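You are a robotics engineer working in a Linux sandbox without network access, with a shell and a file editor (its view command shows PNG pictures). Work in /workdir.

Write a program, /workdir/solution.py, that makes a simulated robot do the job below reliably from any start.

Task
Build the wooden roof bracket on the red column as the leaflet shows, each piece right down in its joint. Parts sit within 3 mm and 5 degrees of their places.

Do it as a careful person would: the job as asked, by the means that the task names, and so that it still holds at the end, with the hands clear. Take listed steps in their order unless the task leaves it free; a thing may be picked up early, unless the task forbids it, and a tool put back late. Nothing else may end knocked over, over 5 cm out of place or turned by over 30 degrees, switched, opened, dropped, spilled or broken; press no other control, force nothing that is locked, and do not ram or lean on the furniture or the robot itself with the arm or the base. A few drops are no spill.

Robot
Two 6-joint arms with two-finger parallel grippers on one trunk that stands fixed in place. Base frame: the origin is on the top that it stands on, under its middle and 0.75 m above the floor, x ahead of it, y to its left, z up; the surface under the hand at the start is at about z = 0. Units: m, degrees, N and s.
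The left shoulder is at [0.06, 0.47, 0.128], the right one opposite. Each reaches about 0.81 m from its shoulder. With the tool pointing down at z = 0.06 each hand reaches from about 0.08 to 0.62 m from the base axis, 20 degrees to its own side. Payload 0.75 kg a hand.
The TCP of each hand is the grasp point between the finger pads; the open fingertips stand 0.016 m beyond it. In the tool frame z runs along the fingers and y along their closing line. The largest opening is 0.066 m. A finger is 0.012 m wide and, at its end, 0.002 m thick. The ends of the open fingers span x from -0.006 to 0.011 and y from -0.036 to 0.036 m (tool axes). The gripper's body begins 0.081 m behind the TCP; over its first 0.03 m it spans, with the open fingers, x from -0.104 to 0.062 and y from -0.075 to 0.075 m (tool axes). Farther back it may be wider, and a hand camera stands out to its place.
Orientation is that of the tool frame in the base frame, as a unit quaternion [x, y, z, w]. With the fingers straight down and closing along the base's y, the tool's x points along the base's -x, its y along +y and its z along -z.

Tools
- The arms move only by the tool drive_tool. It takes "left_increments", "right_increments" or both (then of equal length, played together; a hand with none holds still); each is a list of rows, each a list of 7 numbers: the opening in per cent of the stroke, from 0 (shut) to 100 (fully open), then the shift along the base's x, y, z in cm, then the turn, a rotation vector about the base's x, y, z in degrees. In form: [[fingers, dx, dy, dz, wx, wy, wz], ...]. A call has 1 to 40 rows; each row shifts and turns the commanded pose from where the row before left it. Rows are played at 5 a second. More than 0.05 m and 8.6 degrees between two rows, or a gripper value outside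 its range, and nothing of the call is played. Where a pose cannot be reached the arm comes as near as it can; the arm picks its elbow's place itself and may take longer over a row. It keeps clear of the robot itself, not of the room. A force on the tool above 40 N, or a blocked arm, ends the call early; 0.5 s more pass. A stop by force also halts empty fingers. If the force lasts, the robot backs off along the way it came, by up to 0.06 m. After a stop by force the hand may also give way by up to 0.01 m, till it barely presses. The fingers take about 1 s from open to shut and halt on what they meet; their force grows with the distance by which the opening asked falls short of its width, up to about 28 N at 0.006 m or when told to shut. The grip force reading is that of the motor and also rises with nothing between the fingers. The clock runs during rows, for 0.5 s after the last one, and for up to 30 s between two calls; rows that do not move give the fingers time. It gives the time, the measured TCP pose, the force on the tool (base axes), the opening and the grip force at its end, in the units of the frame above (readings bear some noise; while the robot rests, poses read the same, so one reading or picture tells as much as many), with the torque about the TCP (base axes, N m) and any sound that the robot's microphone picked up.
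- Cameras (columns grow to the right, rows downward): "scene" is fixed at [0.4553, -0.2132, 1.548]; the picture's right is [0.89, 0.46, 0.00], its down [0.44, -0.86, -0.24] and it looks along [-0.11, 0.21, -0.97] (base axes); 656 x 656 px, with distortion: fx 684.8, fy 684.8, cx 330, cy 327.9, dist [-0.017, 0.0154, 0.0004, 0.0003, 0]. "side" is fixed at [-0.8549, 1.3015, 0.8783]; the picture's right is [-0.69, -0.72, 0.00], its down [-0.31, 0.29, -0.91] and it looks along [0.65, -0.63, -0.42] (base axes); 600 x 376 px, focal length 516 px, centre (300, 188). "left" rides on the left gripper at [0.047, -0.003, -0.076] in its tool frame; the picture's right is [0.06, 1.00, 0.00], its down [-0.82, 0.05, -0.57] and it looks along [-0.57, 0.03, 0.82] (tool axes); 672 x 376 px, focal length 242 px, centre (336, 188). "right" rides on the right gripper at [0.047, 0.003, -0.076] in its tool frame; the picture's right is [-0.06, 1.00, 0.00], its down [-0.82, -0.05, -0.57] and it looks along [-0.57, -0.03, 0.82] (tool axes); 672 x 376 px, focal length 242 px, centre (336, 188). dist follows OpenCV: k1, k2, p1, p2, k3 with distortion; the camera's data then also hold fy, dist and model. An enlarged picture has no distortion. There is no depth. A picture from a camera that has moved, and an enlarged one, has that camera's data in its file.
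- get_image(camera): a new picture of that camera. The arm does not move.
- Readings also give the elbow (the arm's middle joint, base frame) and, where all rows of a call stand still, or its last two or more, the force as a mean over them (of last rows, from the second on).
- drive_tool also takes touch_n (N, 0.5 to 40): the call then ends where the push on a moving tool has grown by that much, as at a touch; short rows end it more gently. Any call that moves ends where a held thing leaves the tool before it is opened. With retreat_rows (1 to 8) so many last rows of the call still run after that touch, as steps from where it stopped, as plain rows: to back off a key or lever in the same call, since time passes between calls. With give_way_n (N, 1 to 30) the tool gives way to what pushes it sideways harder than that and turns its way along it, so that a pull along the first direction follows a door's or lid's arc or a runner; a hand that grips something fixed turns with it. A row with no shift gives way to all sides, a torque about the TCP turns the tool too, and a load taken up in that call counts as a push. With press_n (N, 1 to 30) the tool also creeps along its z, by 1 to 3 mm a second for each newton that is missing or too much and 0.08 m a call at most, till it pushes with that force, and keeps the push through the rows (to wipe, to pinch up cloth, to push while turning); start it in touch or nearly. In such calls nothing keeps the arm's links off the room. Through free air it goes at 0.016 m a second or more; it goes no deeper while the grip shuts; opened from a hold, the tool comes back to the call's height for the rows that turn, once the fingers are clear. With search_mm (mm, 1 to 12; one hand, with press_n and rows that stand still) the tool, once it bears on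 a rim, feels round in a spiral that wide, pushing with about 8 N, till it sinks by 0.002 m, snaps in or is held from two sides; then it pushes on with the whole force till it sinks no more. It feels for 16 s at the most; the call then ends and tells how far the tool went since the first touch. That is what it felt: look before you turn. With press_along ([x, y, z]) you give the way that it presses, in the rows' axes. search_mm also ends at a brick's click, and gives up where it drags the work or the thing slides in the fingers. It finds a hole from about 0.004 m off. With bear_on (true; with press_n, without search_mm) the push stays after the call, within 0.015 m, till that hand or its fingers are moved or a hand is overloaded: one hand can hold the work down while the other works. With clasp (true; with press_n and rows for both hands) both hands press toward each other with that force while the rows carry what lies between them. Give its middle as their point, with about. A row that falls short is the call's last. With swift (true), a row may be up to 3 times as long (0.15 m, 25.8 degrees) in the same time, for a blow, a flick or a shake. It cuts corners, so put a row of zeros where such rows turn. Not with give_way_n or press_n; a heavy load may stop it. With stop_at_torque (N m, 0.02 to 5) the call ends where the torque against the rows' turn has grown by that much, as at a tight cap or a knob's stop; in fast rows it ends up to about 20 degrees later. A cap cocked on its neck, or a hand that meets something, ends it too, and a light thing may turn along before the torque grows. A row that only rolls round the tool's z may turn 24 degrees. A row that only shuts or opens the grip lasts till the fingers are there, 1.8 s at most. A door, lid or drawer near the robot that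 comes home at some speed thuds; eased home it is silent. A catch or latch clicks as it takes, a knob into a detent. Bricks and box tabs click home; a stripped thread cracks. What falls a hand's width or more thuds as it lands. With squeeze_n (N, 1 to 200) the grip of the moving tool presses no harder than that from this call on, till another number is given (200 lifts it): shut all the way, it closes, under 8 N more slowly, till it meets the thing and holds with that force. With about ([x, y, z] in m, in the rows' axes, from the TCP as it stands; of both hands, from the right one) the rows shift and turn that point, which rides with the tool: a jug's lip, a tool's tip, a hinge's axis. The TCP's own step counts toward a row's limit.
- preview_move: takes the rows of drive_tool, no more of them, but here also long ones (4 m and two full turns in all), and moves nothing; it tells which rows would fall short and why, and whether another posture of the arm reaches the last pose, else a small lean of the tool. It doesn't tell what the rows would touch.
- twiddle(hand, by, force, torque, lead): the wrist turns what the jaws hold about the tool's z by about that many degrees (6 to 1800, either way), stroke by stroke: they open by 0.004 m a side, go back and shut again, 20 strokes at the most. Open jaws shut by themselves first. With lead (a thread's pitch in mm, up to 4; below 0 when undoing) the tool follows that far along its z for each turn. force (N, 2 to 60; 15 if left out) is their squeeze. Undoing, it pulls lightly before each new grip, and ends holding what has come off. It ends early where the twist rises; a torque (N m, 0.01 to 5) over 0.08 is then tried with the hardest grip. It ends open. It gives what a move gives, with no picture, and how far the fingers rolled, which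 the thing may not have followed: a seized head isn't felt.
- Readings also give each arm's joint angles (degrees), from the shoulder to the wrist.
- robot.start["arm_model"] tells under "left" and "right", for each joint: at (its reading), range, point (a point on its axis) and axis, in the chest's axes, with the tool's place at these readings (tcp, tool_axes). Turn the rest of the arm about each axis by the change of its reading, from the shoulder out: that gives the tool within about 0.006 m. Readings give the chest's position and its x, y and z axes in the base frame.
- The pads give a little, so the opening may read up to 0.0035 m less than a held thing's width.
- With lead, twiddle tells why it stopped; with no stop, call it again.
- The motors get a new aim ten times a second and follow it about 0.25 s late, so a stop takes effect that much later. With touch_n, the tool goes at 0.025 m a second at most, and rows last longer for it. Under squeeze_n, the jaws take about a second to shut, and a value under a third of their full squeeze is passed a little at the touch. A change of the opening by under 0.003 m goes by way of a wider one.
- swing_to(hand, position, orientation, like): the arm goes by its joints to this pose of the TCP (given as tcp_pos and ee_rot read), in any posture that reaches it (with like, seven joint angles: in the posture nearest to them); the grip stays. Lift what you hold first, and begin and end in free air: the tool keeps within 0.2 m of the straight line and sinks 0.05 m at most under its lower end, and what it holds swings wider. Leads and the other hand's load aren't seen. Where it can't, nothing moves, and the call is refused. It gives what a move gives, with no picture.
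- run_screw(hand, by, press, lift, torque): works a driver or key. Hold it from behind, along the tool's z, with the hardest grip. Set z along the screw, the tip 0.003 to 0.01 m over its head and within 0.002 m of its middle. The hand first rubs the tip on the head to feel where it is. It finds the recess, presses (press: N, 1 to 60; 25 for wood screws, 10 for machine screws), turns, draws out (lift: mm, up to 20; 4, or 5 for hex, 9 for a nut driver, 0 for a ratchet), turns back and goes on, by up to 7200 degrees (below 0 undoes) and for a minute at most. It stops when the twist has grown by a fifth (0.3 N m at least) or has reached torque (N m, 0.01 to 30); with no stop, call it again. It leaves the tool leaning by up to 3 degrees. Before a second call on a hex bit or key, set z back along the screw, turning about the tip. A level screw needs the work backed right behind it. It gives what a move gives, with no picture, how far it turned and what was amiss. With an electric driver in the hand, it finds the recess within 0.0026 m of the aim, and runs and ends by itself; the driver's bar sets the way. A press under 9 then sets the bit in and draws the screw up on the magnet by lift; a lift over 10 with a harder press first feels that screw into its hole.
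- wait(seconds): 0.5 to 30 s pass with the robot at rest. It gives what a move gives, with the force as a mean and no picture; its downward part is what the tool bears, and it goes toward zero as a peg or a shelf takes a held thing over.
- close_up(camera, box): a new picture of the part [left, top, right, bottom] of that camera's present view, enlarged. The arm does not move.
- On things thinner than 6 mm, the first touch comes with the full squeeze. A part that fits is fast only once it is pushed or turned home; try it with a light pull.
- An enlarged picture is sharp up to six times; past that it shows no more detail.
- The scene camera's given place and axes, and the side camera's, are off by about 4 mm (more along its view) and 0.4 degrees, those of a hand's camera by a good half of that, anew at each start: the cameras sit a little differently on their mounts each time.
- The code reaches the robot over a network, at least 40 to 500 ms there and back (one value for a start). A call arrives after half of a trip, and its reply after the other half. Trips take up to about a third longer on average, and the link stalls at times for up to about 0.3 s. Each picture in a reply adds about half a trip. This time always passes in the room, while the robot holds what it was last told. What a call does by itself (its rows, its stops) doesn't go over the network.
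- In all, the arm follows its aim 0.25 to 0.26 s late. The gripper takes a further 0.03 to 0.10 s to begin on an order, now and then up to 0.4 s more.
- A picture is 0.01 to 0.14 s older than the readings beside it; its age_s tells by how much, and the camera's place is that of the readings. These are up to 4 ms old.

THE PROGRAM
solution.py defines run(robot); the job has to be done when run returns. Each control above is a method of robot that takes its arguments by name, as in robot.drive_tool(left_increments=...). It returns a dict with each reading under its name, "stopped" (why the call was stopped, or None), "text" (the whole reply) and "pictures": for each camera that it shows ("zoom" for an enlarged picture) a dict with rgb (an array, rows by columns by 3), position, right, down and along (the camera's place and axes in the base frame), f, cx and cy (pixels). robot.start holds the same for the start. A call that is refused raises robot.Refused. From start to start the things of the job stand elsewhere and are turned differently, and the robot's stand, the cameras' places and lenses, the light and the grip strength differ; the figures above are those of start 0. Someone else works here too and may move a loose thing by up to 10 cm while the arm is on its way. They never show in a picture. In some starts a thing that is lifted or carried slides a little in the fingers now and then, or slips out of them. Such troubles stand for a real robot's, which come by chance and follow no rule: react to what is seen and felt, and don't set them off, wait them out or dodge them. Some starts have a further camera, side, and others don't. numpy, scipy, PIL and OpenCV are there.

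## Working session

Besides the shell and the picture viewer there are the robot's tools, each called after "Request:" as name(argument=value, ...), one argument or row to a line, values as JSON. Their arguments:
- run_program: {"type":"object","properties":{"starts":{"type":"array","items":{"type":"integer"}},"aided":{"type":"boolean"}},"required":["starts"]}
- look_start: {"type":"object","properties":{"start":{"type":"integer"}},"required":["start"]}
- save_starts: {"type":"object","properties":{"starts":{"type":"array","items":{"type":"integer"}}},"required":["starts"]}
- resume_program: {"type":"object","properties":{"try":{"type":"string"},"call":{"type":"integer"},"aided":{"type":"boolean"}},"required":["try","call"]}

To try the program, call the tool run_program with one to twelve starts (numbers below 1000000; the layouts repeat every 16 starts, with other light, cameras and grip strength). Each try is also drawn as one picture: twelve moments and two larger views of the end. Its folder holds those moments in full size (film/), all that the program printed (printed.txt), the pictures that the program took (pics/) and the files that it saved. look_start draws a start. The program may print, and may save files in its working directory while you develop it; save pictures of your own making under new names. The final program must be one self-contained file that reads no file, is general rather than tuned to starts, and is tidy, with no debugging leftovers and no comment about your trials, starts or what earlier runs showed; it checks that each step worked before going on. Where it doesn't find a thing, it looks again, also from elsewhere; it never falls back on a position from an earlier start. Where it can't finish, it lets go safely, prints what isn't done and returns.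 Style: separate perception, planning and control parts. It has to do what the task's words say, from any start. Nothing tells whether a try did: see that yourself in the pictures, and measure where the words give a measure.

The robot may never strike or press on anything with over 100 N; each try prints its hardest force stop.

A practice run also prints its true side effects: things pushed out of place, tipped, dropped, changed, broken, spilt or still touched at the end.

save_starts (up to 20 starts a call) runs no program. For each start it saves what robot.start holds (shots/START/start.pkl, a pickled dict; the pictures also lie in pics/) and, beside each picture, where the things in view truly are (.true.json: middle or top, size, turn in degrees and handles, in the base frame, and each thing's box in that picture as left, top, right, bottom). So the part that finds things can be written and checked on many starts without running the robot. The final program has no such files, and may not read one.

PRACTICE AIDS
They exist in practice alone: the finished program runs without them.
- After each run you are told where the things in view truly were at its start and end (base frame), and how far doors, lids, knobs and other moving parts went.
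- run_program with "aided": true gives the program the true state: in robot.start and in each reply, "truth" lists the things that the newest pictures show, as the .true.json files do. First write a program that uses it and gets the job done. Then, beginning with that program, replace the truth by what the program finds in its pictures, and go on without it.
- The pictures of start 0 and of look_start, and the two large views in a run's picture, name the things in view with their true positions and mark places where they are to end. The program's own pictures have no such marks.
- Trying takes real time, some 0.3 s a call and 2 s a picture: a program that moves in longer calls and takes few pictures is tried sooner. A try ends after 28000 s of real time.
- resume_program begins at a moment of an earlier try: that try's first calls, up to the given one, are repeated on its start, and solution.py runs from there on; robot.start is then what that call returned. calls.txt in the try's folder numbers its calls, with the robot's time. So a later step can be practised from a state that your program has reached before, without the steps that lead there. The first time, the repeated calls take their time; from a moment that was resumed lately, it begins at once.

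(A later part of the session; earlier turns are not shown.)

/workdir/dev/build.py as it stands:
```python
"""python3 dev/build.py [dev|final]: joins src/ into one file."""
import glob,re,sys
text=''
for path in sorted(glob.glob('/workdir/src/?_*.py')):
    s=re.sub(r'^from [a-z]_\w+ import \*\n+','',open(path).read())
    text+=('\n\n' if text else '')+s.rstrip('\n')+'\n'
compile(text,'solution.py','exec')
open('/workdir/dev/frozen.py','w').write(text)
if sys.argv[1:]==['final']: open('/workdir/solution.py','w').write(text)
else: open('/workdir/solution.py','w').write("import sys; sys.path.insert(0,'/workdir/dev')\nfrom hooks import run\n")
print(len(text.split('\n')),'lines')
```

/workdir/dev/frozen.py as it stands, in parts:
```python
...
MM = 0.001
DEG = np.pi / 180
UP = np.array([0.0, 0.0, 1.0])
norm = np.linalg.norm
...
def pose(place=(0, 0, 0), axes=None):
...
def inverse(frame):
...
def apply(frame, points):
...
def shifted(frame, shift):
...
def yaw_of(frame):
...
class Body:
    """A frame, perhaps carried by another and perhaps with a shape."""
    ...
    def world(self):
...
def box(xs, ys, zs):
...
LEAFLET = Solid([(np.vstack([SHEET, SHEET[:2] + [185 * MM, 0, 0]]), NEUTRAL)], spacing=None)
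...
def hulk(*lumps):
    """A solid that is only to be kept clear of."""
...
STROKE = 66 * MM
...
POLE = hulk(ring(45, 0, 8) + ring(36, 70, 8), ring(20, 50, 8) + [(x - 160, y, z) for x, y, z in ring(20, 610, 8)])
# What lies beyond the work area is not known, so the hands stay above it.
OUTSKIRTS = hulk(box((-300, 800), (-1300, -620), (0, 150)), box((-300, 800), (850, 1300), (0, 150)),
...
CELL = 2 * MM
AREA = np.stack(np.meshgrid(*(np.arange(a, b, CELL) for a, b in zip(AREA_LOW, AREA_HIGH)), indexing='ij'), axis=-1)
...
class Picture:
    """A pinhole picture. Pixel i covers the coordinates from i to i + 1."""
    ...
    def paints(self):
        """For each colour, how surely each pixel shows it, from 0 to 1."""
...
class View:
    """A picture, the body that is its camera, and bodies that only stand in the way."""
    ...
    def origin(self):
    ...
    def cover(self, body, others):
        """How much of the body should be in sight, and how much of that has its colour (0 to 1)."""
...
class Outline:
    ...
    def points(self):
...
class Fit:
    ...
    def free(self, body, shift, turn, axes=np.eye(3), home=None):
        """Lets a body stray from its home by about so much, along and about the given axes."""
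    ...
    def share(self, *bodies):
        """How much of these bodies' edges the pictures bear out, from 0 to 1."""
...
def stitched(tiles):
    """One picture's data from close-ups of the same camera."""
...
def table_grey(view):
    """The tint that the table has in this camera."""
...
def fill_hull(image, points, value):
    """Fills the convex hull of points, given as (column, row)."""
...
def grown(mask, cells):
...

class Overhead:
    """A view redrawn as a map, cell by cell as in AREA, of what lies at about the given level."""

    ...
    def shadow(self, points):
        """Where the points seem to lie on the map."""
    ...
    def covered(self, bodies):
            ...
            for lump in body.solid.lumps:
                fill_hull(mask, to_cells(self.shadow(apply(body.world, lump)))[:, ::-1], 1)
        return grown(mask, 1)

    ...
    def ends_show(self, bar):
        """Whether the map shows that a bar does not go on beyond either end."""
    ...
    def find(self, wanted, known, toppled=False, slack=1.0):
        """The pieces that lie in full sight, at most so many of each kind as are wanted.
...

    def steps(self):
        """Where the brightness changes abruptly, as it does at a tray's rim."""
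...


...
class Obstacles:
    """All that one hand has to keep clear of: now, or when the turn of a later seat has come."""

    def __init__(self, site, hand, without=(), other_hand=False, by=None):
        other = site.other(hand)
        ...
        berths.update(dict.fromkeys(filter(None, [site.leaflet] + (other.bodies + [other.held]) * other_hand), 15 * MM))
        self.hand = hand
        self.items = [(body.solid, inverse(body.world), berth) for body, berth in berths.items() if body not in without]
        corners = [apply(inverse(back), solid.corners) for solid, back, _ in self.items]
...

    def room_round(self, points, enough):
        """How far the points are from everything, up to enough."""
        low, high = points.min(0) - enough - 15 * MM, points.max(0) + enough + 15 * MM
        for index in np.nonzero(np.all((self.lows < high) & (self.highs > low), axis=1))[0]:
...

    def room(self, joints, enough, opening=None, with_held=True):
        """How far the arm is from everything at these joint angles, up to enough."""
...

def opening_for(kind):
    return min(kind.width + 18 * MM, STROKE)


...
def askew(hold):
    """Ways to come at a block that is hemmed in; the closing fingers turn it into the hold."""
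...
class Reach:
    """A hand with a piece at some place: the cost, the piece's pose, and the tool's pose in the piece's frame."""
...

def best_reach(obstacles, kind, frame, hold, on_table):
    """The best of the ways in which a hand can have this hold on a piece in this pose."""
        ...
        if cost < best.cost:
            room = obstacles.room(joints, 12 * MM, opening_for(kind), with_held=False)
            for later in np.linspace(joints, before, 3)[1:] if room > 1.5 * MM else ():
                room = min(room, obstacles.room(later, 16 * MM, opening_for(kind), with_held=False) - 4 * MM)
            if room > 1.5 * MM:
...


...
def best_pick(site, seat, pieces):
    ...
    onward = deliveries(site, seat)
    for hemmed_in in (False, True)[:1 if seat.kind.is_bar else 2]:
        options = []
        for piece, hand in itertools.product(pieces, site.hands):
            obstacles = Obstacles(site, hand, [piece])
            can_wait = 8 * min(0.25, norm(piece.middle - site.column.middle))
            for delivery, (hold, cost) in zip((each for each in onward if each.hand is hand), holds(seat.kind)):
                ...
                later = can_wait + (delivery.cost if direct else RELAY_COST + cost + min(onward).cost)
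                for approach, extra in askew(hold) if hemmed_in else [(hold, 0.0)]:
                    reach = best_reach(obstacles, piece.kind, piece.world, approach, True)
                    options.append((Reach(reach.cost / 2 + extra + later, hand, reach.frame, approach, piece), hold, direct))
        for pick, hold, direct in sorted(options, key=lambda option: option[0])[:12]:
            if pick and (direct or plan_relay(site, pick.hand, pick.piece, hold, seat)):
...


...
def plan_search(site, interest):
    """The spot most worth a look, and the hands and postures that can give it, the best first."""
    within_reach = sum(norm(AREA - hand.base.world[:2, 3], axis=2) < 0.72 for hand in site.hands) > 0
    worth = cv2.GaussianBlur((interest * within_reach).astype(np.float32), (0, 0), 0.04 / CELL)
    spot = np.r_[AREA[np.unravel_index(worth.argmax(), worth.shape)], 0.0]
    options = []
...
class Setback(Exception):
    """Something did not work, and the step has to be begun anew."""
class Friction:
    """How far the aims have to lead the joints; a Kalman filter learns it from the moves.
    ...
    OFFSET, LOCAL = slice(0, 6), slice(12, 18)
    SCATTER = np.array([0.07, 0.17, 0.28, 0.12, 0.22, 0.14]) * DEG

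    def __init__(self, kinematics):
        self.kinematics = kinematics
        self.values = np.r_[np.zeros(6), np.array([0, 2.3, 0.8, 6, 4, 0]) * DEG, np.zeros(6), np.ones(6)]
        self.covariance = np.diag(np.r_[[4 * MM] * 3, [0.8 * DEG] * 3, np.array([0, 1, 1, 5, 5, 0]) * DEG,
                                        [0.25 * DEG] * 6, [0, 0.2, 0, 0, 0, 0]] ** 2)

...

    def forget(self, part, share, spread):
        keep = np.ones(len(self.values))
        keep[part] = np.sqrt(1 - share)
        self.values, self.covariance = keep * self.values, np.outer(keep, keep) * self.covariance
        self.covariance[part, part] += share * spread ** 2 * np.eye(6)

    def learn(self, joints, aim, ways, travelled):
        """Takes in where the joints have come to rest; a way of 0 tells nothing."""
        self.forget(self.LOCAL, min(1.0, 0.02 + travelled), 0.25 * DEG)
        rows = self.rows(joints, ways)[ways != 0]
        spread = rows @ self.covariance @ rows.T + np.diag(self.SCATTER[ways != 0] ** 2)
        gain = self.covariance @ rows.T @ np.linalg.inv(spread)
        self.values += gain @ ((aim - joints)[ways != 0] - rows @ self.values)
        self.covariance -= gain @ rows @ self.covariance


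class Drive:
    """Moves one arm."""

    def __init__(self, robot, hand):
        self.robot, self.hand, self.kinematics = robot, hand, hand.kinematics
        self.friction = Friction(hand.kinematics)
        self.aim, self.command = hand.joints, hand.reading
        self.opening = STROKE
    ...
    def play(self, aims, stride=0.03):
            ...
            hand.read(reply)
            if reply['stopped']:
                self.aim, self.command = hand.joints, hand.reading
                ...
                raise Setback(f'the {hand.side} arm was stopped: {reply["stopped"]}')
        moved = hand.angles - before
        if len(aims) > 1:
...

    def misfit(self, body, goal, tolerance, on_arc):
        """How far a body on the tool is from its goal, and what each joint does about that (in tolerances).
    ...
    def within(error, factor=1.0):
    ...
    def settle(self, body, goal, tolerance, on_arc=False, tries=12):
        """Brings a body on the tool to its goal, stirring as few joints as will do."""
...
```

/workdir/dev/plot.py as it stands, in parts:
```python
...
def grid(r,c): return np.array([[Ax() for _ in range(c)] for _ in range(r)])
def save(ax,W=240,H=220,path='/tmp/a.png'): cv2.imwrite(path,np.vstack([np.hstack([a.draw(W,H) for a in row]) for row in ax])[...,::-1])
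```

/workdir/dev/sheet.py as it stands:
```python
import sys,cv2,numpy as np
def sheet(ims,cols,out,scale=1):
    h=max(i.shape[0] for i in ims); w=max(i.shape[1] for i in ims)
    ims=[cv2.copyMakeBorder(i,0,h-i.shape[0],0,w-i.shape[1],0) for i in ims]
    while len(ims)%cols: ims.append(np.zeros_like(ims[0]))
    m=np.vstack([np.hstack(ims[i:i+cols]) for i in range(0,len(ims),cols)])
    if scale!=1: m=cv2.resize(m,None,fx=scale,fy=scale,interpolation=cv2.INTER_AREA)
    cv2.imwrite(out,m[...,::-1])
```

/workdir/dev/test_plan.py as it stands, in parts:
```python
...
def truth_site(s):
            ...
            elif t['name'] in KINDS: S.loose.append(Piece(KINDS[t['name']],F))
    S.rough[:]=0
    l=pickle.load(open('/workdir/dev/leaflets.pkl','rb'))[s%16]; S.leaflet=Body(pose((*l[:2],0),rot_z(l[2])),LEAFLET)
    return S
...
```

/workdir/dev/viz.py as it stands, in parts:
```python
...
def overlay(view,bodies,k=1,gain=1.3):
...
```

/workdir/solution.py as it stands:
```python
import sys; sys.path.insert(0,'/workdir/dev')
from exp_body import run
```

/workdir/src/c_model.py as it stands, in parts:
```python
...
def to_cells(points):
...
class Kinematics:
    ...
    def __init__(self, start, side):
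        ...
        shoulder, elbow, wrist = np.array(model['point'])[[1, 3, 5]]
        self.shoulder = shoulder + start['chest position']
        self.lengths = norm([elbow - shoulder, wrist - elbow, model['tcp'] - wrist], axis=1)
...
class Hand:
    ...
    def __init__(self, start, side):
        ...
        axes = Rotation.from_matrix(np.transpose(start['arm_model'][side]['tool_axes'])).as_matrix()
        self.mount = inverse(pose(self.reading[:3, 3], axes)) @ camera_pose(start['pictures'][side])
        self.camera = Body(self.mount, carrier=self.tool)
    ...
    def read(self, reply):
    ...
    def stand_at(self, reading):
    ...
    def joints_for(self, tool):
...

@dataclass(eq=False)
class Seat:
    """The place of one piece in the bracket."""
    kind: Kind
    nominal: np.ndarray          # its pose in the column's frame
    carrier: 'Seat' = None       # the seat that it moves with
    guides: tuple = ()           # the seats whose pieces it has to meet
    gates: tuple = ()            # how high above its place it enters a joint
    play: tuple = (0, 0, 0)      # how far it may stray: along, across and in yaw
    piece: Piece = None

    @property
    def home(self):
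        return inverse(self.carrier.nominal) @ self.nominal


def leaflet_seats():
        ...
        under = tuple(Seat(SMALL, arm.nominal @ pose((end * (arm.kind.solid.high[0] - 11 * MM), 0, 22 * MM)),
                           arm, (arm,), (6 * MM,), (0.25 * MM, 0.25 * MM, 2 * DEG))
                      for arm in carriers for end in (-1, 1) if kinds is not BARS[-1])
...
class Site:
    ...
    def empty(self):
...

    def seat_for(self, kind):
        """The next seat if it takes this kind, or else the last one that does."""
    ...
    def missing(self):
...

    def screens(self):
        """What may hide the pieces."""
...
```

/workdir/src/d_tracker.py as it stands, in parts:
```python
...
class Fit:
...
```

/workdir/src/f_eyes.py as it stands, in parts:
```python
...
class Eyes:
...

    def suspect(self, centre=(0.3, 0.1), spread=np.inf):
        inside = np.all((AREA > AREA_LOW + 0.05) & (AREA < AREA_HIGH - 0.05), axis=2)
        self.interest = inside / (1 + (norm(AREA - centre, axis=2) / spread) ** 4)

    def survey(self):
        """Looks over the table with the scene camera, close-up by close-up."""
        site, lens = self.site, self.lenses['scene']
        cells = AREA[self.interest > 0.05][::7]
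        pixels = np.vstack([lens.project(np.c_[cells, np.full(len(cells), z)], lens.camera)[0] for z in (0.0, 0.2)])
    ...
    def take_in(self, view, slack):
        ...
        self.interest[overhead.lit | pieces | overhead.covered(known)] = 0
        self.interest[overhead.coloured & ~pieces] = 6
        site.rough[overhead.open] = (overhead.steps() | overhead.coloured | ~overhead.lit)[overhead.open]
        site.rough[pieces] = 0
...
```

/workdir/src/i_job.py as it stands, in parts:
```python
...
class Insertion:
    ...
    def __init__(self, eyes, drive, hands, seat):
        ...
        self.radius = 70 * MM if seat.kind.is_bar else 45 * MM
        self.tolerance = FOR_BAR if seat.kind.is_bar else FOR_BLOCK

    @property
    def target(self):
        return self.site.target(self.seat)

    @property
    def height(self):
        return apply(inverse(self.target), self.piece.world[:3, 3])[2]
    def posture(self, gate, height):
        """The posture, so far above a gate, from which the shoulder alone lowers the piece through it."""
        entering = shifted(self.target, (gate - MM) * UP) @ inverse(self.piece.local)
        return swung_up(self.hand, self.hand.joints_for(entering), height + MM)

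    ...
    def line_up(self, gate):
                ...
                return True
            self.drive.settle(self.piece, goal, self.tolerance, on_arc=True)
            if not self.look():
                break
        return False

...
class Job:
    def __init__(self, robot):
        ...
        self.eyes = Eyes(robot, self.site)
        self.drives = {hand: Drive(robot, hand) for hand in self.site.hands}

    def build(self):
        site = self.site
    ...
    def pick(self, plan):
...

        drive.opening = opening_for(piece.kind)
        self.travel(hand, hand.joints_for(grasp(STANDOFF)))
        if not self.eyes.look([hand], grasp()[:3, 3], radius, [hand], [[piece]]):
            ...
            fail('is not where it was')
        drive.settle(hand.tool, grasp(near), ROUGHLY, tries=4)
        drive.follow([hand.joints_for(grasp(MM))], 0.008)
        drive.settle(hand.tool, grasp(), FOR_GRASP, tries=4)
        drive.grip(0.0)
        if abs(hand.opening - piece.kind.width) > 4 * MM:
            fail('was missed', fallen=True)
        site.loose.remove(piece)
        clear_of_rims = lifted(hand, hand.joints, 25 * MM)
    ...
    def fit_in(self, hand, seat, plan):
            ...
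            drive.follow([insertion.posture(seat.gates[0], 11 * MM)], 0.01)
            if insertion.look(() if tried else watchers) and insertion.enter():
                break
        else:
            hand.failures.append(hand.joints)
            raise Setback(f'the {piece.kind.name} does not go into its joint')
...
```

```bash
cd /workdir; cat > /tmp/t.py <<'EOF'
import sys,re; sys.path.insert(0,'/workdir/dev')
from test_plan import *
from viz import overlay
from sheet import sheet
def load(run,n):
    d=json.load(open(f'{run}/pics/{n:03d}_zoom.json')); d['rgb']=cv2.imread(f'{run}/pics/{n:03d}_zoom.png')[...,::-1].copy(); return d
run='runs/027_start8'; S=truth_site(8)
st=pickle.load(open('shots/8/start.pkl','rb'))
tiles=[load(run,n) for n in range(3,11)]; print([t['position'] for t in tiles][::7])
L=Picture(st['pictures']['scene']); grey=table_grey(View(L,Body(L.camera),[]))
pic=Picture(stitched(tiles),grey); view=View(pic,Body(pic.camera),[])
oi=Overhead.identify
def identify(self,blob,kinds,known,toppled,slack):
    guesses=[g for k in kinds for g in self.guesses(blob,k,toppled)]; top=max(s for s,_ in guesses)
    v=View(self.view.picture,self.view.camera,self.view.screens+known)
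    if kinds[0].colour==BLUE:
      print('blob',blob.sum(),AREA[blob].mean(0))
      for s,p in guesses:
        if s>.85*top:
            w=p.world.copy(); f=Fit().free(p,(0.01,0.01,slack*MM),(slack*DEG/2,slack*DEG/2,10*DEG)); sh=f.run([v],[p],FINE).share(p)
            print('  ',p.kind.name,'%.2f share %.2f'%(s/top,sh),np.array(v.cover(p,[])),self.ends_show(p),p.middle*1000,round(yaw_of(w)/DEG,1),round(yaw_of(p.world)/DEG,1))
    return oi(self,blob,kinds,known,toppled,slack)
Overhead.identify=identify
from collections import Counter
f=Overhead(view,[]).find(Counter(sum(BARS,[])),[]); print([p.kind.name for p in f])
im=overlay(view,f); sheet([im[250:750,250:900]],1,'/tmp/a.png')
L=Picture(st['pictures']['left']); grey=table_grey(View(L,Body(L.camera),[]))
pic=Picture(load(run,12),grey); h=S.hands[0]; h.stand_at(pic.camera@inverse(h.mount)); view=View(pic,Body(pic.camera),list(h.fingers.values()))
f=Overhead(view,[]).find(Counter(sum(BARS,[])),[],slack=4); print([p.kind.name for p in f])
EOF
python3 /tmp/t.py
```

```text
Traceback (most recent call last):
  File "/tmp/t.py", line 9, in <module>
    tiles=[load(run,n) for n in range(3,11)]; print([t['position'] for t in tiles][::7])
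           ~~~~^^^^^^^
  File "/tmp/t.py", line 6, in load
    d=json.load(open(f'{run}/pics/{n:03d}_zoom.json')); d['rgb']=cv2.imread(f'{run}/pics/{n:03d}_zoom.png')[...,::-1].copy(); return d
                ~~~~^^^^^^^^^^^^^^^^^^^^^^^^^^^^^^^^^
FileNotFoundError: [Errno 2] No such file or directory: 'runs/027_start8/pics/003_zoom.json'
```

View /tmp/a.png

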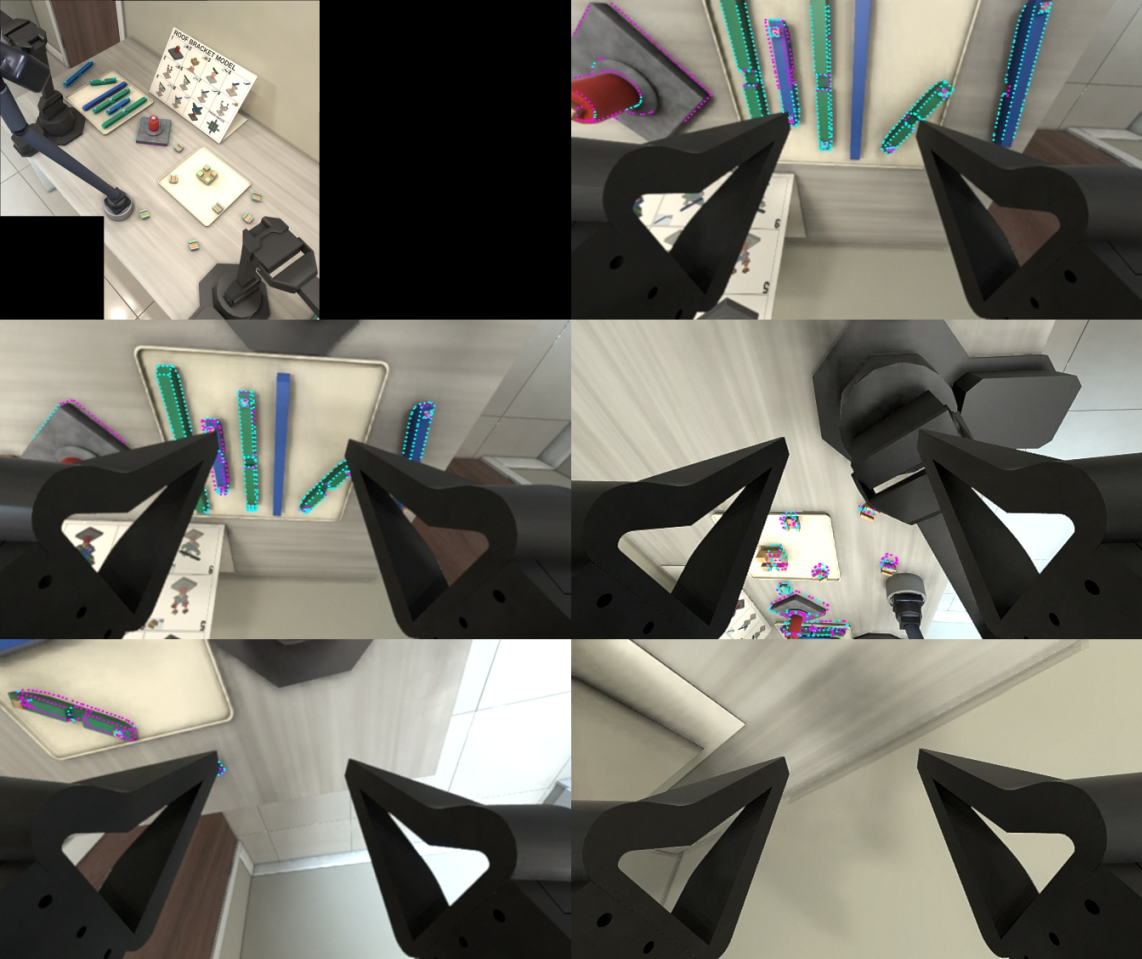

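```bash
cd /workdir; sed -i 's/range(3,11)/range(5,13)/; s/load(run,12)/load(run,16)/' /tmp/t.py; python3 /tmp/t.py
```

```text
Traceback (most recent call last):
  File "/tmp/t.py", line 9, in <module>
    tiles=[load(run,n) for n in range(5,13)]; print([t['position'] for t in tiles][::7])
           ~~~~^^^^^^^
  File "/tmp/t.py", line 6, in load
    d=json.load(open(f'{run}/pics/{n:03d}_zoom.json')); d['rgb']=cv2.imread(f'{run}/pics/{n:03d}_zoom.png')[...,::-1].copy(); return d
                ~~~~^^^^^^^^^^^^^^^^^^^^^^^^^^^^^^^^^
FileNotFoundError: [Errno 2] No such file or directory: 'runs/027_start8/pics/005_zoom.json'
```

```bash
cd /workdir; ls runs/027_start8/pics | grep png | head -30 | tr '\n' ' '; head -18 runs/027_start8/calls.txt | tr '\n' ';'
```

```text
000_left.png 000_right.png 000_scene.png 000_side.png 001_zoom.png 002_zoom.png 006_zoom.png 007_zoom.png 008_zoom.png 009_zoom.png 010_zoom.png 011_zoom.png 012_zoom.png 013_zoom.png 016_zoom.png 018_zoom.png 021_zoom.png 023_zoom.png 026_zoom.png 029_zoom.png 031_zoom.png 034_zoom.png 037_zoom.png 039_zoom.png 042_zoom.png 045_zoom.png 047_zoom.png 050_zoom.png 058_zoom.png 061_zoom.png 1 0.2 s close_up;2 0.4 s close_up;3 4.8 s drive_tool;4 10.2 s drive_tool;5 10.3 s close_up;6 10.4 s close_up;7 10.6 s close_up;8 10.7 s close_up;9 10.9 s close_up;10 11.0 s close_up;11 11.1 s close_up;12 11.3 s close_up;13 24.2 s drive_tool;14 24.3 s close_up;15 26.3 s drive_tool;16 26.3 s close_up;17 32.2 s drive_tool;18 32.3 s close_up;
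```

```bash
cd /workdir; sed -i 's/range(5,13)/range(6,14)/; s/load(run,16)/load(run,18)/' /tmp/t.py; python3 /tmp/t.py
```

```text
[[-0.2325, -0.4567, 1.0245], [-0.2325, -0.4567, 1.0245]]
blob 2002 [0.3  0.46]
   long blue arm 0.90 share 0.77 [1.   0.92] False [296.56 463.17  15.49] 0.0 -0.5
   blue beam 1.00 share 0.96 [1.   0.94] True [296.48 463.6   12.17] 0.0 0.2
   blue beam 0.91 share 0.96 [1.   0.94] True [296.47 463.6   12.16] 2.8 0.2
   blue beam 0.91 share 0.96 [1.   0.94] True [296.5  463.69  12.07] 177.2 -179.8
blob 1653 [0.3  0.67]
   long blue arm 0.86 share 0.93 [1.   0.97] True [294.06 667.88  14.94] 10.2 14.3
   long blue arm 1.00 share 0.93 [1.   0.97] True [294.06 667.88  14.94] 13.6 14.3
   long blue arm 0.90 share 0.93 [1.   0.97] True [294.04 667.84  14.98] 17.0 14.3
blob 871 [0.3  0.37]
   short blue arm 1.00 share 0.93 [1.   0.92] True [296.76 371.93  15.05] 0.0 0.2
   short blue arm 0.89 share 0.93 [1.   0.92] True [296.75 371.9   15.08] 5.5 0.2
   short blue arm 0.86 share 0.94 [1.   0.92] True [296.76 371.94  15.05] 174.5 -179.9
['green beam', 'long green arm', 'short green arm', 'blue beam', 'long blue arm', 'short blue arm']
blob 991 [0.31 0.47]
   long blue arm 0.92 share 0.63 [1.   0.92] False [289.5  470.28  13.68] 0.0 1.0
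   blue beam 1.00 share 0.96 [1.   0.96] True [312.35 470.69  11.06] 0.0 1.0
   blue beam 0.89 share 0.96 [1.   0.96] True [312.3  470.72  11.18] 2.8 1.0
blob 476 [0.25 0.66]
   short blue arm 0.95 share 0.76 [0.72 0.91] False [272.32 671.65  10.52] 10.9 14.8
   short blue arm 1.00 share 0.75 [0.72 0.91] False [272.24 671.57  10.61] 16.4 14.9
   short blue arm 0.90 share 0.74 [0.72 0.91] False [272.19 671.65  10.48] 21.8 15.0
blob 359 [0.32 0.38]
   short blue arm 1.00 share 0.53 [0.69 0.71] True [316.12 372.84  12.66] 0.0 1.3
['long green arm', 'blue beam']
```

```bash
cd /workdir; python3 - <<'EOF'
import cv2,numpy as np
ims=[cv2.imread(f'runs/027_start{s}/v001_map.png') for s in (8,3,1,0)]
ims=[cv2.resize(i[::-1,::-1],None,fx=.8,fy=.8) for i in ims]
cv2.imwrite('/tmp/a.png',np.vstack([np.hstack(ims[:2]),np.hstack(ims[2:])]))
EOF
grep -E "FOUND" runs/027_start3/log.txt | cut -c1-100 | head -20;  grep -E "FOUND" runs/027_start1/log.txt | cut -c1-100
```

```text
c13 v1 FOUND 14 missing {'small block': 1} tilted []
c15 v3 FOUND 14 missing {'small block': 1} tilted []
c17 v5 FOUND 14 missing {'small block': 1} tilted []
c19 v7 FOUND 14 missing {'small block': 1} tilted []
c21 v9 FOUND 14 missing {'small block': 1} tilted []
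c23 v11 FOUND 14 missing {'small block': 1} tilted []
c25 v13 FOUND 14 missing {'small block': 1} tilted []
c27 v15 FOUND 14 missing {'small block': 1} tilted []
c29 v17 FOUND 14 missing {'small block': 1} tilted []
c31 v19 FOUND 14 missing {'small block': 1} tilted []
c33 v21 FOUND 14 missing {'small block': 1} tilted []
c35 v23 FOUND 14 missing {'small block': 1} tilted []
c37 v25 FOUND 14 missing {'small block': 1} tilted []
c94 v40 FOUND 13 missing {'small block': 1} tilted []
c96 v42 FOUND 13 missing {'small block': 1} tilted []
c98 v44 FOUND 13 missing {'small block': 1} tilted []
c100 v46 FOUND 13 missing {'small block': 1} tilted []
c102 v48 FOUND 13 missing {'small block': 1} tilted []
c104 v50 FOUND 13 missing {'small block': 1} tilted []
c106 v52 FOUND 13 missing {'small block': 1} tilted []
c10 v1 FOUND 15 missing {} tilted []
c580 v129 FOUND 3 missing {} tilted []
```

View /tmp/a.png

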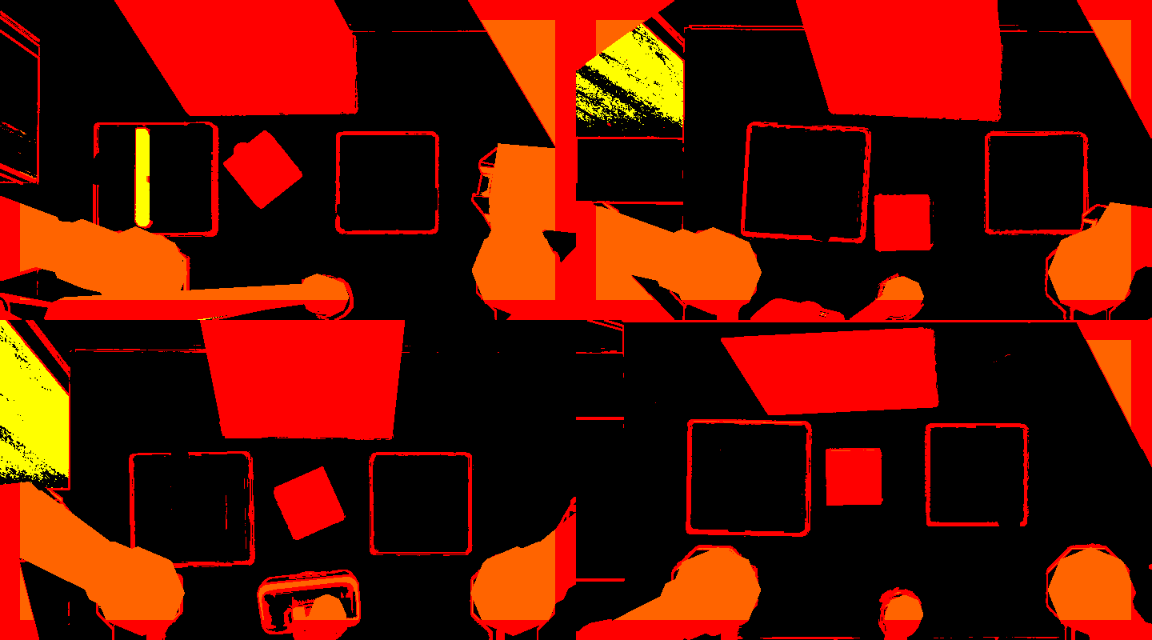

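```bash
cd /workdir; grep -n "SETBACK" runs/027_start1/log.txt; n=$(grep -n "does not go" runs/027_start1/log.txt | cut -d: -f1); sed -n "$((n-42)),$((n+14))p" runs/027_start1/log.txt | cut -c1-150
```

```text
109:c253 SETBACK the small block does not go into its joint
143:c327 SETBACK the small block is not where it was
c160 PICK left small block [157.3 19.7 10.2] cost 2.5 tool z [ 9.9 0. -56.4] t 184
c161 travel left off [2.2 1.1 0. ]
c162 v33 F l d[-7 8 -1] t[0 2 -3] loose 0.94 built 0.93 L[0. 0. -0.]
c164 v34 loose 0.97 built 0.45 L[0. 0. -0.]
c165 settle 1 True [-0.4 -0. -0. 0.1 -0.1 0.2]
c167 settle 1 True [0.2 0.2 0.8 0. 0. 0.1]
c170 v35 inhand 0.92 pad [-0.5 0.1 13.5] axis z [-11.6 -0.3 -56.1] w 27.5
c170 FIT left 4 small block [302.1 -0.3 128. ] cost 1.0
c171 travel left off [-2. 1.1 -1.8]
c172 v36 F l d[-8 7 -3] t[1 1 -2] held 0.88 built 0.89 ERR [2.9 2.5 37.6 0.1 5.2 0.3] L[0.2 -1. -0.8]
c176 v37 F held 0.87 r d[-1 1 3] t[0 -1 -3] built 0.87 ERR [0.9 1.4 16.8 0.2 0.2 -0.1] L[0.1 -0.6 -0.7]
c178 settle 2 True [0.4 -0.7 -0.9 0.1 0.6 0.1]
c180 v38 held 0.86 built 0.86 ERR [-0.7 0.7 10.7 0.2 0.4 -0.5] L[0.1 -0.6 -0.5]
c184 settle 4 True [-0.1 0.3 0.1 -0.2 0.4 0.3]
c186 v39 held 0.87 built 0.84 ERR [-0.2 0.2 9.1 0.6 -0.1 -0.5] L[-0. -0.6 -0.4]
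c187 sink 1 True -0.4
c189 v40 held 0.85 built 0.85 ERR [-0.6 0. 2.1 0.3 -0.3 -0.6] L[0.3 -0.5 -0.4]
c189 sink 0 True 0.6
c193 v41 built 0.88 SEAT [-0. 0.1 -0. 0. 0.1 -0.2] 0.88 each 56/61 173/183 199/242 167/188 307/347 L[0.1 -0.1 -0.4]
c193 PICK left small block [323.7 161.6 8. ] cost 3.1 tool z [28.6 0. -49.6] t 224
c194 travel left off [-1.6 -4.1 5.6]
c195 v42 F l d[-8 7 2] t[0 -1 -2] loose 0.96 built 0.61 L[0. 0. 0.]
c197 v43 loose 0.96 built 0.47 L[0. 0. 0.]
c201 v44 inhand 0.92 pad [-1.3 0.1 13.7] axis z [-29.1 -0.2 -49.3] w 27.5
c201 FIT left 5 small block [260.8 92.9 128. ] cost 0.8
c202 travel left off [1.6 -0.2 -1.2]
c203 v45 F l d[-10 8 -3] t[0 1 -3] held 0.88 built 0.93 ERR [2.8 1. 35.9 0.7 2.8 1.6] L[-0.6 0.3 -0.4]
c207 v46 F held 0.92 r d[-2 0 0] t[1 0 -4] built 0.92 ERR [-0.9 -1.1 17.9 -0.3 1.3 -0.3] L[-0.3 0.1 -0.3]
c218 settle 11 True [-0.3 -0.1 -0.1 -0.2 0.2 0.1]
c220 v47 held 0.92 built 0.93 ERR [-0.1 0.4 9.6 0.3 0.6 -0.1] L[-0.2 0.1 -0.4]
c223 sink 3 True 1.1
c225 v48 held 0.92 built 0.92 ERR [-0.1 0.2 4.6 0.3 -0.6 -0.1] L[-0.1 0.7 -0.7]
c228 v49 held 0.89 built 0.88 ERR [-0.6 -1.7 17.7 -0.5 2.3 0.3] L[-0.1 0.2 -0.5]
c231 settle 3 True [-0.1 0.5 0.5 0.1 -0.5 -0.1]
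c233 v50 held 0.93 built 0.93 ERR [-0.6 0.1 8.9 -0. 1. 0.1] L[-0.1 0.3 -0.6]
c234 sink 1 True 1.1
c236 v51 held 0.91 built 0.91 ERR [-0.8 0. 5.1 -0.1 -1.2 -0. ] L[-0. 1. -0.7]
c239 v52 held 0.90 built 0.88 ERR [-0.9 0.5 17.2 -0.1 2.1 -0.4] L[-0.2 0.5 -0.2]
c248 settle 9 True [-0.8 0.2 -0.4 0. -0.4 0.2]
c250 v53 held 0.91 built 0.89 ERR [0.3 0.1 10.3 0. 1.2 -0.4] L[-0.3 0.5 -0.2]
c251 sink 1 True 0.9
c253 v54 held 0.91 built 0.90 ERR [-0. -0.2 4.5 -0.1 -0.6 -0.4] L[0.1 1.1 -0.4]
c253 SETBACK the small block does not go into its joint
c254 FIT left 5 small block [261.2 92.9 126.8] cost 2.8
c255 travel left off [-0.5 -1.2 2. ]
c256 v55 F l d[-9 8 -4] t[0 1 -3] held 0.94 built 0.94 ERR [-1.3 1.2 42.4 0.2 6. 0.1] L[-0.1 0.4 -0.2]
c260 v56 F held 0.89 r d[-3 0 0] t[1 0 -4] built 0.92 ERR [0.9 -0.1 15.5 -0.3 1.3 -0.1] L[-0.3 0.3 0. ]
c269 settle 9 True [-0.7 -0.2 0. 0.4 -0.7 -0.1]
c271 v57 held 0.91 built 0.91 ERR [-0.1 -0.1 9.3 -0.7 1.3 0.3] L[-0.2 0.4 -0.3]
c272 sink 1 True -1.7
c274 v58 held 0.94 built 0.90 ERR [0.7 -0. 0.8 -0.6 0.3 0.3] L[-0. 0.2 -0.4]
c274 sink 0 True -0.7
c278 v59 built 0.94 SEAT [0.6 -0.1 0.2 -0.1 0.1 0.2] 0.96 each 66/68 214/221 183/215 342/367 120/125 320/332 L[0.2 0.3 -0.4]
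c278 PICK right small block [ 82.4 -185. 11.8] cost 3.8 tool z [19.6 0. -53.8] t 299
c279 travel right off [-2. -0.2 -0.3]
c280 v60 F r d[-4 -4 2] t[-2 1 -3] loose 0.93
c282 v61 loose 0.97
```

```bash
cd /workdir; cat > dev/edit.py <<'EOF'
import glob
def sub(key, old, new):
    path=glob.glob('/workdir/src/%s_*.py'%key)[0] if len(key)==1 else key
    s=open(path).read(); assert s.count(old)==1,(path,old,s.count(old)); open(path,'w').write(s.replace(old,new))
def between(key, start, end, new):
    """Replaces from start up to (not including) end."""
    path=glob.glob('/workdir/src/%s_*.py'%key)[0] if len(key)==1 else key
    s=open(path).read(); assert s.count(start)==1,(path,start,s.count(start))
    i=s.index(start); j=len(s) if end is None else s.index(end,i+len(start))
    open(path,'w').write(s[:i]+new+s[j:])
EOF
python3 - <<'EOF'
import sys; sys.path.insert(0,'dev')
from edit import *
# ---- fixtures
between('b','# What lies beyond the work area',None,'''# What lies beyond the work area is not known, so the hands stay above it, and on this side of the leaflet's back.
OUTSKIRTS = hulk(box((-300, 800), (-1300, -620), (0, 150)), box((-300, 800), (850, 1300), (0, 150)),
                 box((430, 800), (-1300, -580), (0, 280)))
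WALL = hulk(box((0, 200), (-1300, 1300), (0, 900)))
''')
sub('c','''    def seat_for(self, kind):''','''    @property
    def depth(self):
        """How far ahead the table is known to be open."""
        return apply(self.leaflet.world, LEAFLET.corners)[:, 0].max() + 15 * MM if self.leaflet else 0.66

    def seat_for(self, kind):''')
sub('c','''    piece: Piece = None

    @property
    def home''','''    lead: float = 0.0            # how far along x it is best aimed off: a push there tips the bracket towards it
    piece: Piece = None

    @property
    def home''')
sub('c',"arm, (arm,), (6 * MM,), (0.25 * MM, 0.25 * MM, 2 * DEG))","arm, (arm,), (6 * MM,), (0.25 * MM, 0.25 * MM, 2 * DEG), end * 0.4 * MM)")
between('g',"    def __init__(self, site, hand, without=(), other_hand=False, by=None):","        self.hand = hand\n",'''    def __init__(self, site, hand, without=(), other_hand=False, by=None, give=0.0):
        other = site.other(hand)
        to_come = [Body(site.target(seat), seat.kind.solid) for seat in site.empty[:site.empty.index(by) if by else 0]]
        bounds = [Body(np.eye(4), OUTSKIRTS), Body(pose((site.depth, 0, 0)), WALL)]
        berths = dict.fromkeys(site.built + to_come + bounds, 0.0) | dict.fromkeys(site.loose, -give)
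        berths |= dict.fromkeys(filter(None, [site.leaflet] + (other.bodies + [other.held]) * other_hand), 15 * MM)
        for body in site.fixtures:  # the robot keeps this far from itself, going by its readings
            berths[Body(shifted(body.world, hand.drift), body.solid)] = 17 * MM if body.solid is POLE else 29 * MM
''')
sub('g',"points.min(0) - enough - 15 * MM, points.max(0) + enough + 15 * MM","points.min(0) - enough - 30 * MM, points.max(0) + enough + 30 * MM")
sub('g','''def opening_for(kind):
    return min(kind.width + 18 * MM, STROKE)
''','''@dataclass
class Manner:
    """How the hand comes at a piece."""
    spare: float = 18 * MM  # by how much the fingers are wider open than the piece
    askew: bool = False     # whether it may come turned against a block's faces
    give: float = 0.0       # how far it may nudge the neighbours

    def opening(self, kind):
        return min(kind.width + self.spare, STROKE)


EASY = Manner()
MANNERS = (EASY, Manner(10 * MM), Manner(askew=True), Manner(7 * MM, give=3 * MM), Manner(14 * MM, True, 6 * MM),
           Manner(6 * MM, give=8 * MM))
''')
sub('g','''    piece: Piece = None

    def __bool__''','''    piece: Piece = None
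    manner: Manner = None

    def __bool__''')
sub('g',"def best_reach(obstacles, kind, frame, hold, on_table):","def best_reach(obstacles, kind, frame, hold, on_table, manner=EASY):")
sub('g',"room = obstacles.room(joints, 12 * MM, opening_for(kind), with_held=False)","room = obstacles.room(joints, 12 * MM, manner.opening(kind), with_held=False)")
sub('g',"obstacles.room(later, 16 * MM, opening_for(kind), with_held=False)","obstacles.room(later, 16 * MM, manner.opening(kind), with_held=False)")
sub('g',"    for hemmed_in in (False, True)[:1 if seat.kind.is_bar else 2]:\n","    for manner in (each for each in MANNERS if not (each.askew and seat.kind.is_bar)):\n")
sub('g',"obstacles = Obstacles(site, hand, [piece])\n","obstacles = Obstacles(site, hand, [piece], give=manner.give)\n")
between('g',"                for approach, extra in askew(hold)","        for pick, hold, direct",'''                for approach, extra in askew(hold) if manner.askew else [(hold, 0.0)]:
                    reach = best_reach(obstacles, piece.kind, piece.world, approach, True, manner)
                    pick = Reach(reach.cost / 2 + extra + later, hand, reach.frame, approach, piece, manner)
                    options.append((pick, hold, direct))
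''')
# ---- finder
sub('e','''class Overhead:''','''def cut_off(corners, level):
    """The corners of what is below a level of a convex lump."""
    low, high = corners[corners[:, 2] <= level, None], corners[corners[:, 2] > level]
    crossings = low + (high - low) * (level - low[..., 2:]) / (high[:, 2:] - low[..., 2:])
    return np.vstack([low[:, 0], crossings.reshape(-1, 3)])


class Overhead:''')
sub('e','''                fill_hull(mask, to_cells(self.shadow(apply(body.world, lump)))[:, ::-1], 1)
''','''                corners = cut_off(apply(body.world, lump), self.view.origin[2] - 0.02)
                if len(corners):
                    fill_hull(mask, to_cells(self.shadow(corners))[:, ::-1], 1)
''')
sub('e','''    def steps(self):''','''    def hints(self, colours):
        """Where one of these colours shows in a patch that is not too large for a piece."""
        patches = sum(self.paints[colour] for colour in colours) > 0.5 if colours else np.zeros_like(self.open)
        labels = cv2.connectedComponents(grown(patches, 2).astype(np.uint8))[1]
        return patches & (np.bincount(labels.ravel()) * CELL ** 2 < 0.015)[labels]

    def steps(self):''')
between('f',"    def suspect(self","    def survey",'''    def suspect(self, centre=(0.3, 0.1), spread=np.inf):
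        self.interest = 1 / (1 + (norm(AREA - centre, axis=2) / spread) ** 4)

''')
sub('f',"        self.interest[overhead.coloured & ~pieces] = 6\n","""        self.interest[overhead.hints({kind.colour for kind in site.missing()}) & ~pieces] = 6
        self.interest *= site.workspace()
""")
sub('f',"cells = AREA[self.interest > 0.05][::7]","cells = AREA[self.interest * site.workspace() > 0.05][::7]")
sub('c','''    def screens(self):''','''    def workspace(self):
        """The cells of the table from which a hand could take a piece."""
        nearest = np.min([norm(AREA - hand.base.world[:2, 3], axis=2) for hand in self.hands], axis=0)
        inside = np.all((AREA > (0.0, -0.6)) & (AREA < (self.depth - 0.04, 0.76)), axis=2)
        return inside & (nearest > 0.12) & (nearest < 0.68) & (norm(AREA, axis=2) > 0.06)

    def screens(self):''')
between('g',"    within_reach = sum(","    spot = np.r_","    worth = cv2.GaussianBlur(interest.astype(np.float32), (0, 0), 0.04 / CELL)\n")
# ---- drive
between('h',"    def forget(self, part","class Drive",'''    def forget(self, part, share, spread):
        keep = np.ones(len(self.values))
        keep[part] = np.sqrt(1 - share)
        self.values, self.covariance = keep * self.values, np.outer(keep, keep) * self.covariance
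        self.covariance[part, part] += share * spread ** 2 * np.eye(6)

    def learn(self, joints, aim, ways, travelled):
        """Takes in where the joints have come to rest. A way of 0 is not known; it counts only after a long move."""
        self.forget(self.LOCAL, min(1.0, 0.02 + travelled), 0.25 * DEG)
        far, rows = travelled > 0.1, self.rows(joints, ways)
        noise = self.SCATTER ** 2 + (ways == 0) * (0.4 * DEG if far else 100.0) ** 2
        surprise = aim - joints - rows @ self.values
        oddness = surprise @ np.linalg.solve(rows @ self.covariance @ rows.T + np.diag(noise), surprise) / 30
        if oddness > 1 and far:
            self.covariance[self.OFFSET, self.OFFSET] += np.diag(self.ADRIFT ** 2) * oddness
        elif oddness > 1:
            noise *= oddness
        gain = self.covariance @ rows.T @ np.linalg.inv(rows @ self.covariance @ rows.T + np.diag(noise))
        self.values += gain @ surprise
        self.covariance -= gain @ rows @ self.covariance


''')
sub('h',"    SCATTER = np.array([0.07, 0.17, 0.28, 0.12, 0.22, 0.14]) * DEG\n","""    SCATTER = np.array([0.07, 0.17, 0.28, 0.12, 0.22, 0.14]) * DEG
    ADRIFT = np.array([5 * MM] * 3 + [0.9 * DEG] * 3)  # how far the commanded pose may be from the one read
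""")
sub('h',"""np.diag(np.r_[[4 * MM] * 3, [0.8 * DEG] * 3, np.array([0, 1, 1, 5, 5, 0]) * DEG,
                                        [0.25""","""np.diag(np.r_[self.ADRIFT, np.array([0, 1, 1, 5, 5, 0]) * DEG,
                                        [0.25""")
between('h',"            if reply['stopped']:","        moved = hand.angles",'''            if reply['stopped'] or 'out of reach' in reply['text']:
                self.aim, self.command = hand.joints, hand.reading
                self.friction.forget(Friction.OFFSET, 1.0, Friction.ADRIFT)
                hand.failures.append(hand.joints)
                raise Setback(f'the {hand.side} arm was stopped: {reply["stopped"] or "out of reach"}')
''')
# ---- job
sub('i',"        drive.opening = opening_for(piece.kind)\n","        drive.opening = plan.manner.opening(piece.kind)\n")
sub('i','''        drive.settle(hand.tool, grasp(near), ROUGHLY, tries=4)
''','''        neighbours = Obstacles(site, hand, [piece], give=plan.manner.give)
        if neighbours.room(hand.joints_for(grasp()), 0.0) < -2 * MM:
            hand.failures.append(hand.joints)
            raise Setback(f'there is no room for the fingers beside the {piece.kind.name}')
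        drive.settle(hand.tool, grasp(near), ROUGHLY if plan.manner is EASY else FOR_GRASP, tries=6)
''')
sub('i','''        drive.settle(hand.tool, grasp(), FOR_GRASP, tries=4)
''','''        drive.settle(hand.tool, grasp(), FOR_GRASP, tries=4)
        if not drive.within(drive.misfit(hand.tool, grasp(), FOR_GRASP)[0], 2.5):
            hand.failures.append(hand.joints)
            raise Setback(f'the fingers do not get down beside the {piece.kind.name}')
''')
sub('h',"def misfit(self, body, goal, tolerance, on_arc):","def misfit(self, body, goal, tolerance, on_arc=False):")
s=open('src/i_job.py').read().replace("opening_for(piece.kind)","EASY.opening(piece.kind)"); open('src/i_job.py','w').write(s)
sub('i','''        entering = shifted(self.target, (gate - MM) * UP) @ inverse(self.piece.local)
''','''        entering = shifted(self.target @ pose(self.aim_off), (gate - MM) * UP) @ inverse(self.piece.local)
''')
sub('i','''        self.tolerance = FOR_BAR if seat.kind.is_bar else FOR_BLOCK
''','''        self.tolerance = FOR_BAR if seat.kind.is_bar else FOR_BLOCK
        self.aim_off = np.array([seat.lead, 0.0, 0.0])
''')
sub('i','''            self.drive.settle(self.piece, goal, self.tolerance, on_arc=True)
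            if not self.look():
                break
''','''            settled = self.drive.settle(self.piece, goal, self.tolerance, on_arc=True)
            if not self.look() or (tried > 2 and not settled):
                break
''')
sub('i','''            if insertion.look(() if tried else watchers) and insertion.enter():
                break
''','''            if insertion.look(() if tried else watchers) and insertion.enter():
                break
            insertion.aim_off[:2] = self.random.normal((seat.lead, 0), 0.3 * MM)
''')
sub('i','''        self.drives = {hand: Drive(robot, hand) for hand in self.site.hands}
''','''        self.drives = {hand: Drive(robot, hand) for hand in self.site.hands}
        self.random = np.random.default_rng(0)
''')
EOF
python3 dev/build.py; sed -i 's/    S.rough\[:\]=0/    S.rough[:]=0; S.located=True/' dev/test_plan.py
(python3 dev/test_plan.py 0 1 2 3 4 5 6 7 > /tmp/p1.txt 2>&1 &  python3 dev/test_plan.py 8 9 10 11 12 13 14 15 > /tmp/p2.txt 2>&1; wait); cut -c1-420 /tmp/p1.txt /tmp/p2.txt
```

```text
2155 lines
start 0 15 missing {}
   R30/-1(4.2) L10/-41(3.6) L10/-41(2.8) L0/3(2.6) L0/3(2.5) L30/-1(3.7) L30/-1(3.8) L0/-20(3.4) L10/-21(3.7) R20/0(3.5) R0/3>L10/2(3.1) R0/3>L10/2(3.4) R30/0X(6.4) L20/-28(2.7) L10/-26(3.4) 11s
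start 1 15 missing {}
   R10/2(3.5) L0/-40(3.7) L10/-41(3.7) L10/2(2.5) L30/-1(3.0) R20/0(3.8) R10/2(3.4) L10/-21(3.5) L10/-21(3.8) R0/3(3.3) R40/-3(4.4) R30/-1(5.1) R-12/5(3.4) L20/-28(2.9) L10/-26(3.6) 10s
start 2 15 missing {}
   R0/3(2.8) L10/-41(3.9) L10/-41(4.0) R10/2(2.6) R10/2(3.2) R10/2(3.4) R0/3(3.2) L10/-21(3.9) L20/-23(4.2) R0/3(3.2) R20/0(3.7) R20/0(3.7) R20/0(3.5) L20/-28(3.6) L20/-28(4.1) 9s
start 3 15 missing {}
   R0/3(3.2) L10/-41(3.6) L0/-40(3.5) R0/3(2.4) R20/0(2.7) R10/2(2.7) R0/3(2.7) L0/-20(3.6) L10/-21(3.7) R10/2(3.0) L20/0(3.5) R-12/0X(6.1) NOPICK[(array([ 0.17, -0.55,  0.  ]), np.float64(-150.0), [inf, inf, inf, inf, inf, inf, inf, inf, inf, inf, inf, inf, inf, inf, inf, inf, inf, inf, inf, inf, inf, inf, inf, inf, inf, inf, inf, inf])] L0/-25(2.8) L10/-26(3.6) 10s
start 4 15 missing {}
   R0/3(3.2) L10/-41(3.9) L40/-46(5.5) R10/2(2.4) R10/2(3.3) R10/2(3.4) R0/3(3.1) L10/-21(3.9) L0/-20>R10/-21(3.4) R0/3(3.2) R20/0(3.6) R-24/0X(6.3) R20/0X(5.9) L20/-28(3.3) L0/-25>R10/-26(3.3) 10s
start 5 15 missing {}
   R10/2(3.2) L10/-41(3.8) R10/2>L10/-41(3.1) R20/0(2.4) R20/0(3.4) R20/0(3.6) R0/3(3.3) L10/-21(3.8) L10/-21(3.9) R10/2(3.2) R30/-1(4.1) R30/-1(4.2) R-12/5(3.5) L10/-26(3.6) L10/-26(3.9) 9s
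start 6 15 missing {}
   R0/3(3.2) L10/-41(2.9) L10/-41(4.1) R20/0(2.5) R10/2(3.2) R10/2(3.4) R0/3(3.2) L10/-21(3.1) L10/-21(4.2) R0/3(3.2) R20/0(3.6) R40/-3(4.6) R-12/5(5.2) L10/-26(3.3) L40/-31(4.8) 9s
start 7 15 missing {}
   L10/2(3.2) L0/-40(3.5) L0/-40(3.6) L10/2(2.4) L0/3(2.5) L0/3(3.2) L20/0(3.5) L0/-20(3.3) L10/-21(3.6) L20/0(3.6) L30/-1(4.6) R0/3>L0/3(2.8) R40/-3(4.1) L0/-25(2.6) L0/-25(3.4) 9s
start 8 15 missing {}
   L20/0(3.8) L10/-41(3.5) L0/-40(3.3) L0/3(2.4) L10/2(3.2) L-12/5(3.7) R40/-3(4.2) L0/-20(3.4) L10/-21(3.7) L-24/0X(6.3) R0/3>L0/3(3.0) R0/3>L0/3(3.2) R30/-1(4.0) L0/-25(2.7) L0/-25(3.4) 11s
start 9 15 missing {}
   R20/0(3.5) L10/-41(3.6) L10/-41(3.6) L10/2(2.6) L10/2(2.4) L0/3(2.6) L-24/6(2.8) L0/-20(2.9) L10/-21(3.6) R10/2(2.9) L10/2(3.4) R30/0X(6.5) R40/-3(5.1) L10/-26(3.0) L10/-26(3.5) 9s
start 10 15 missing {}
   R0/3(3.3) L10/-41(3.9) L30/-44(5.4) R10/2(2.9) L10/2(3.2) R10/2(3.5) R0/3(3.2) L10/-21(3.9) R-12/0X>L0/-20>R10/-21(3.8) R0/3(3.1) R-24/6(3.9) R30/-1(4.0) R20/0(3.6) L20/-28(3.8) L0/-25>R10/-26(3.6) 12s
start 11 15 missing {}
   L0/3(2.2) L10/-41(3.5) L0/-40(3.7) L-12/5(2.3) L20/0(2.6) L10/2(3.2) L40/0X(7.2) L0/-20(3.4) L10/-21(3.5) R40/-3(4.2) R0/3>L0/3(3.1) R0/3>L10/2(3.2) R40/-3>L0/3(3.1) L20/-28(2.7) L10/-26(3.2) 11s
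start 12 15 missing {}
   R10/2(3.1) L10/-41(3.8) L10/-41(3.8) R10/2(2.5) L10/2(2.7) L20/0(3.1) R10/2(3.1) L10/-21(3.8) L10/-21(3.8) R10/2(3.1) R30/-1(4.0) R-12/0X(6.3) R-24/6(4.9) L10/-26(3.3) L10/-26(3.6) 7s
start 13 15 missing {}
   R10/2(3.5) L10/-41(3.7) L10/-41(3.3) R10/2(2.5) R30/-1(3.5) L20/0(3.8) R10/2(3.5) L0/-20(3.4) L10/-21(3.8) R10/2(3.3) R40/-3(4.3) R40/-3(4.5) R-24/0X(8.0) L30/-56(3.3) L10/-26(3.5) 7s
start 14 15 missing {}
   R10/2(3.3) L0/-40(3.6) L10/-41(3.4) R10/2(2.5) R20/0(2.9) R20/0(3.3) R0/3(3.2) L0/-20(3.5) L10/-21(3.7) R0/3(3.2) L30/-1(3.7) R30/-1(3.8) NOPICK[(array([ 0.15, -0.37,  0.  ]), np.float64(-33.0), [inf, inf, inf, inf, inf, inf, inf, inf, inf, inf, inf, inf, inf, inf, inf, inf, inf, inf, inf, inf, inf, inf, inf, inf, inf, inf, inf, inf])] L10/-26(2.7) L10/-26(3.5) 10s
start 15 15 missing {}
   L20/0(3.6) L0/-40(3.9) L10/-41(3.1) L0/3(2.6) L0/3(2.8) L10/2(3.0) R40/0X(6.8) L0/-20(3.5) L10/-21(3.5) R20/0(3.6) R-12/5>L10/2(3.2) R40/0X(7.1) R40/0X(7.3) L10/-26(2.6) L10/-26(3.3) 11s
```

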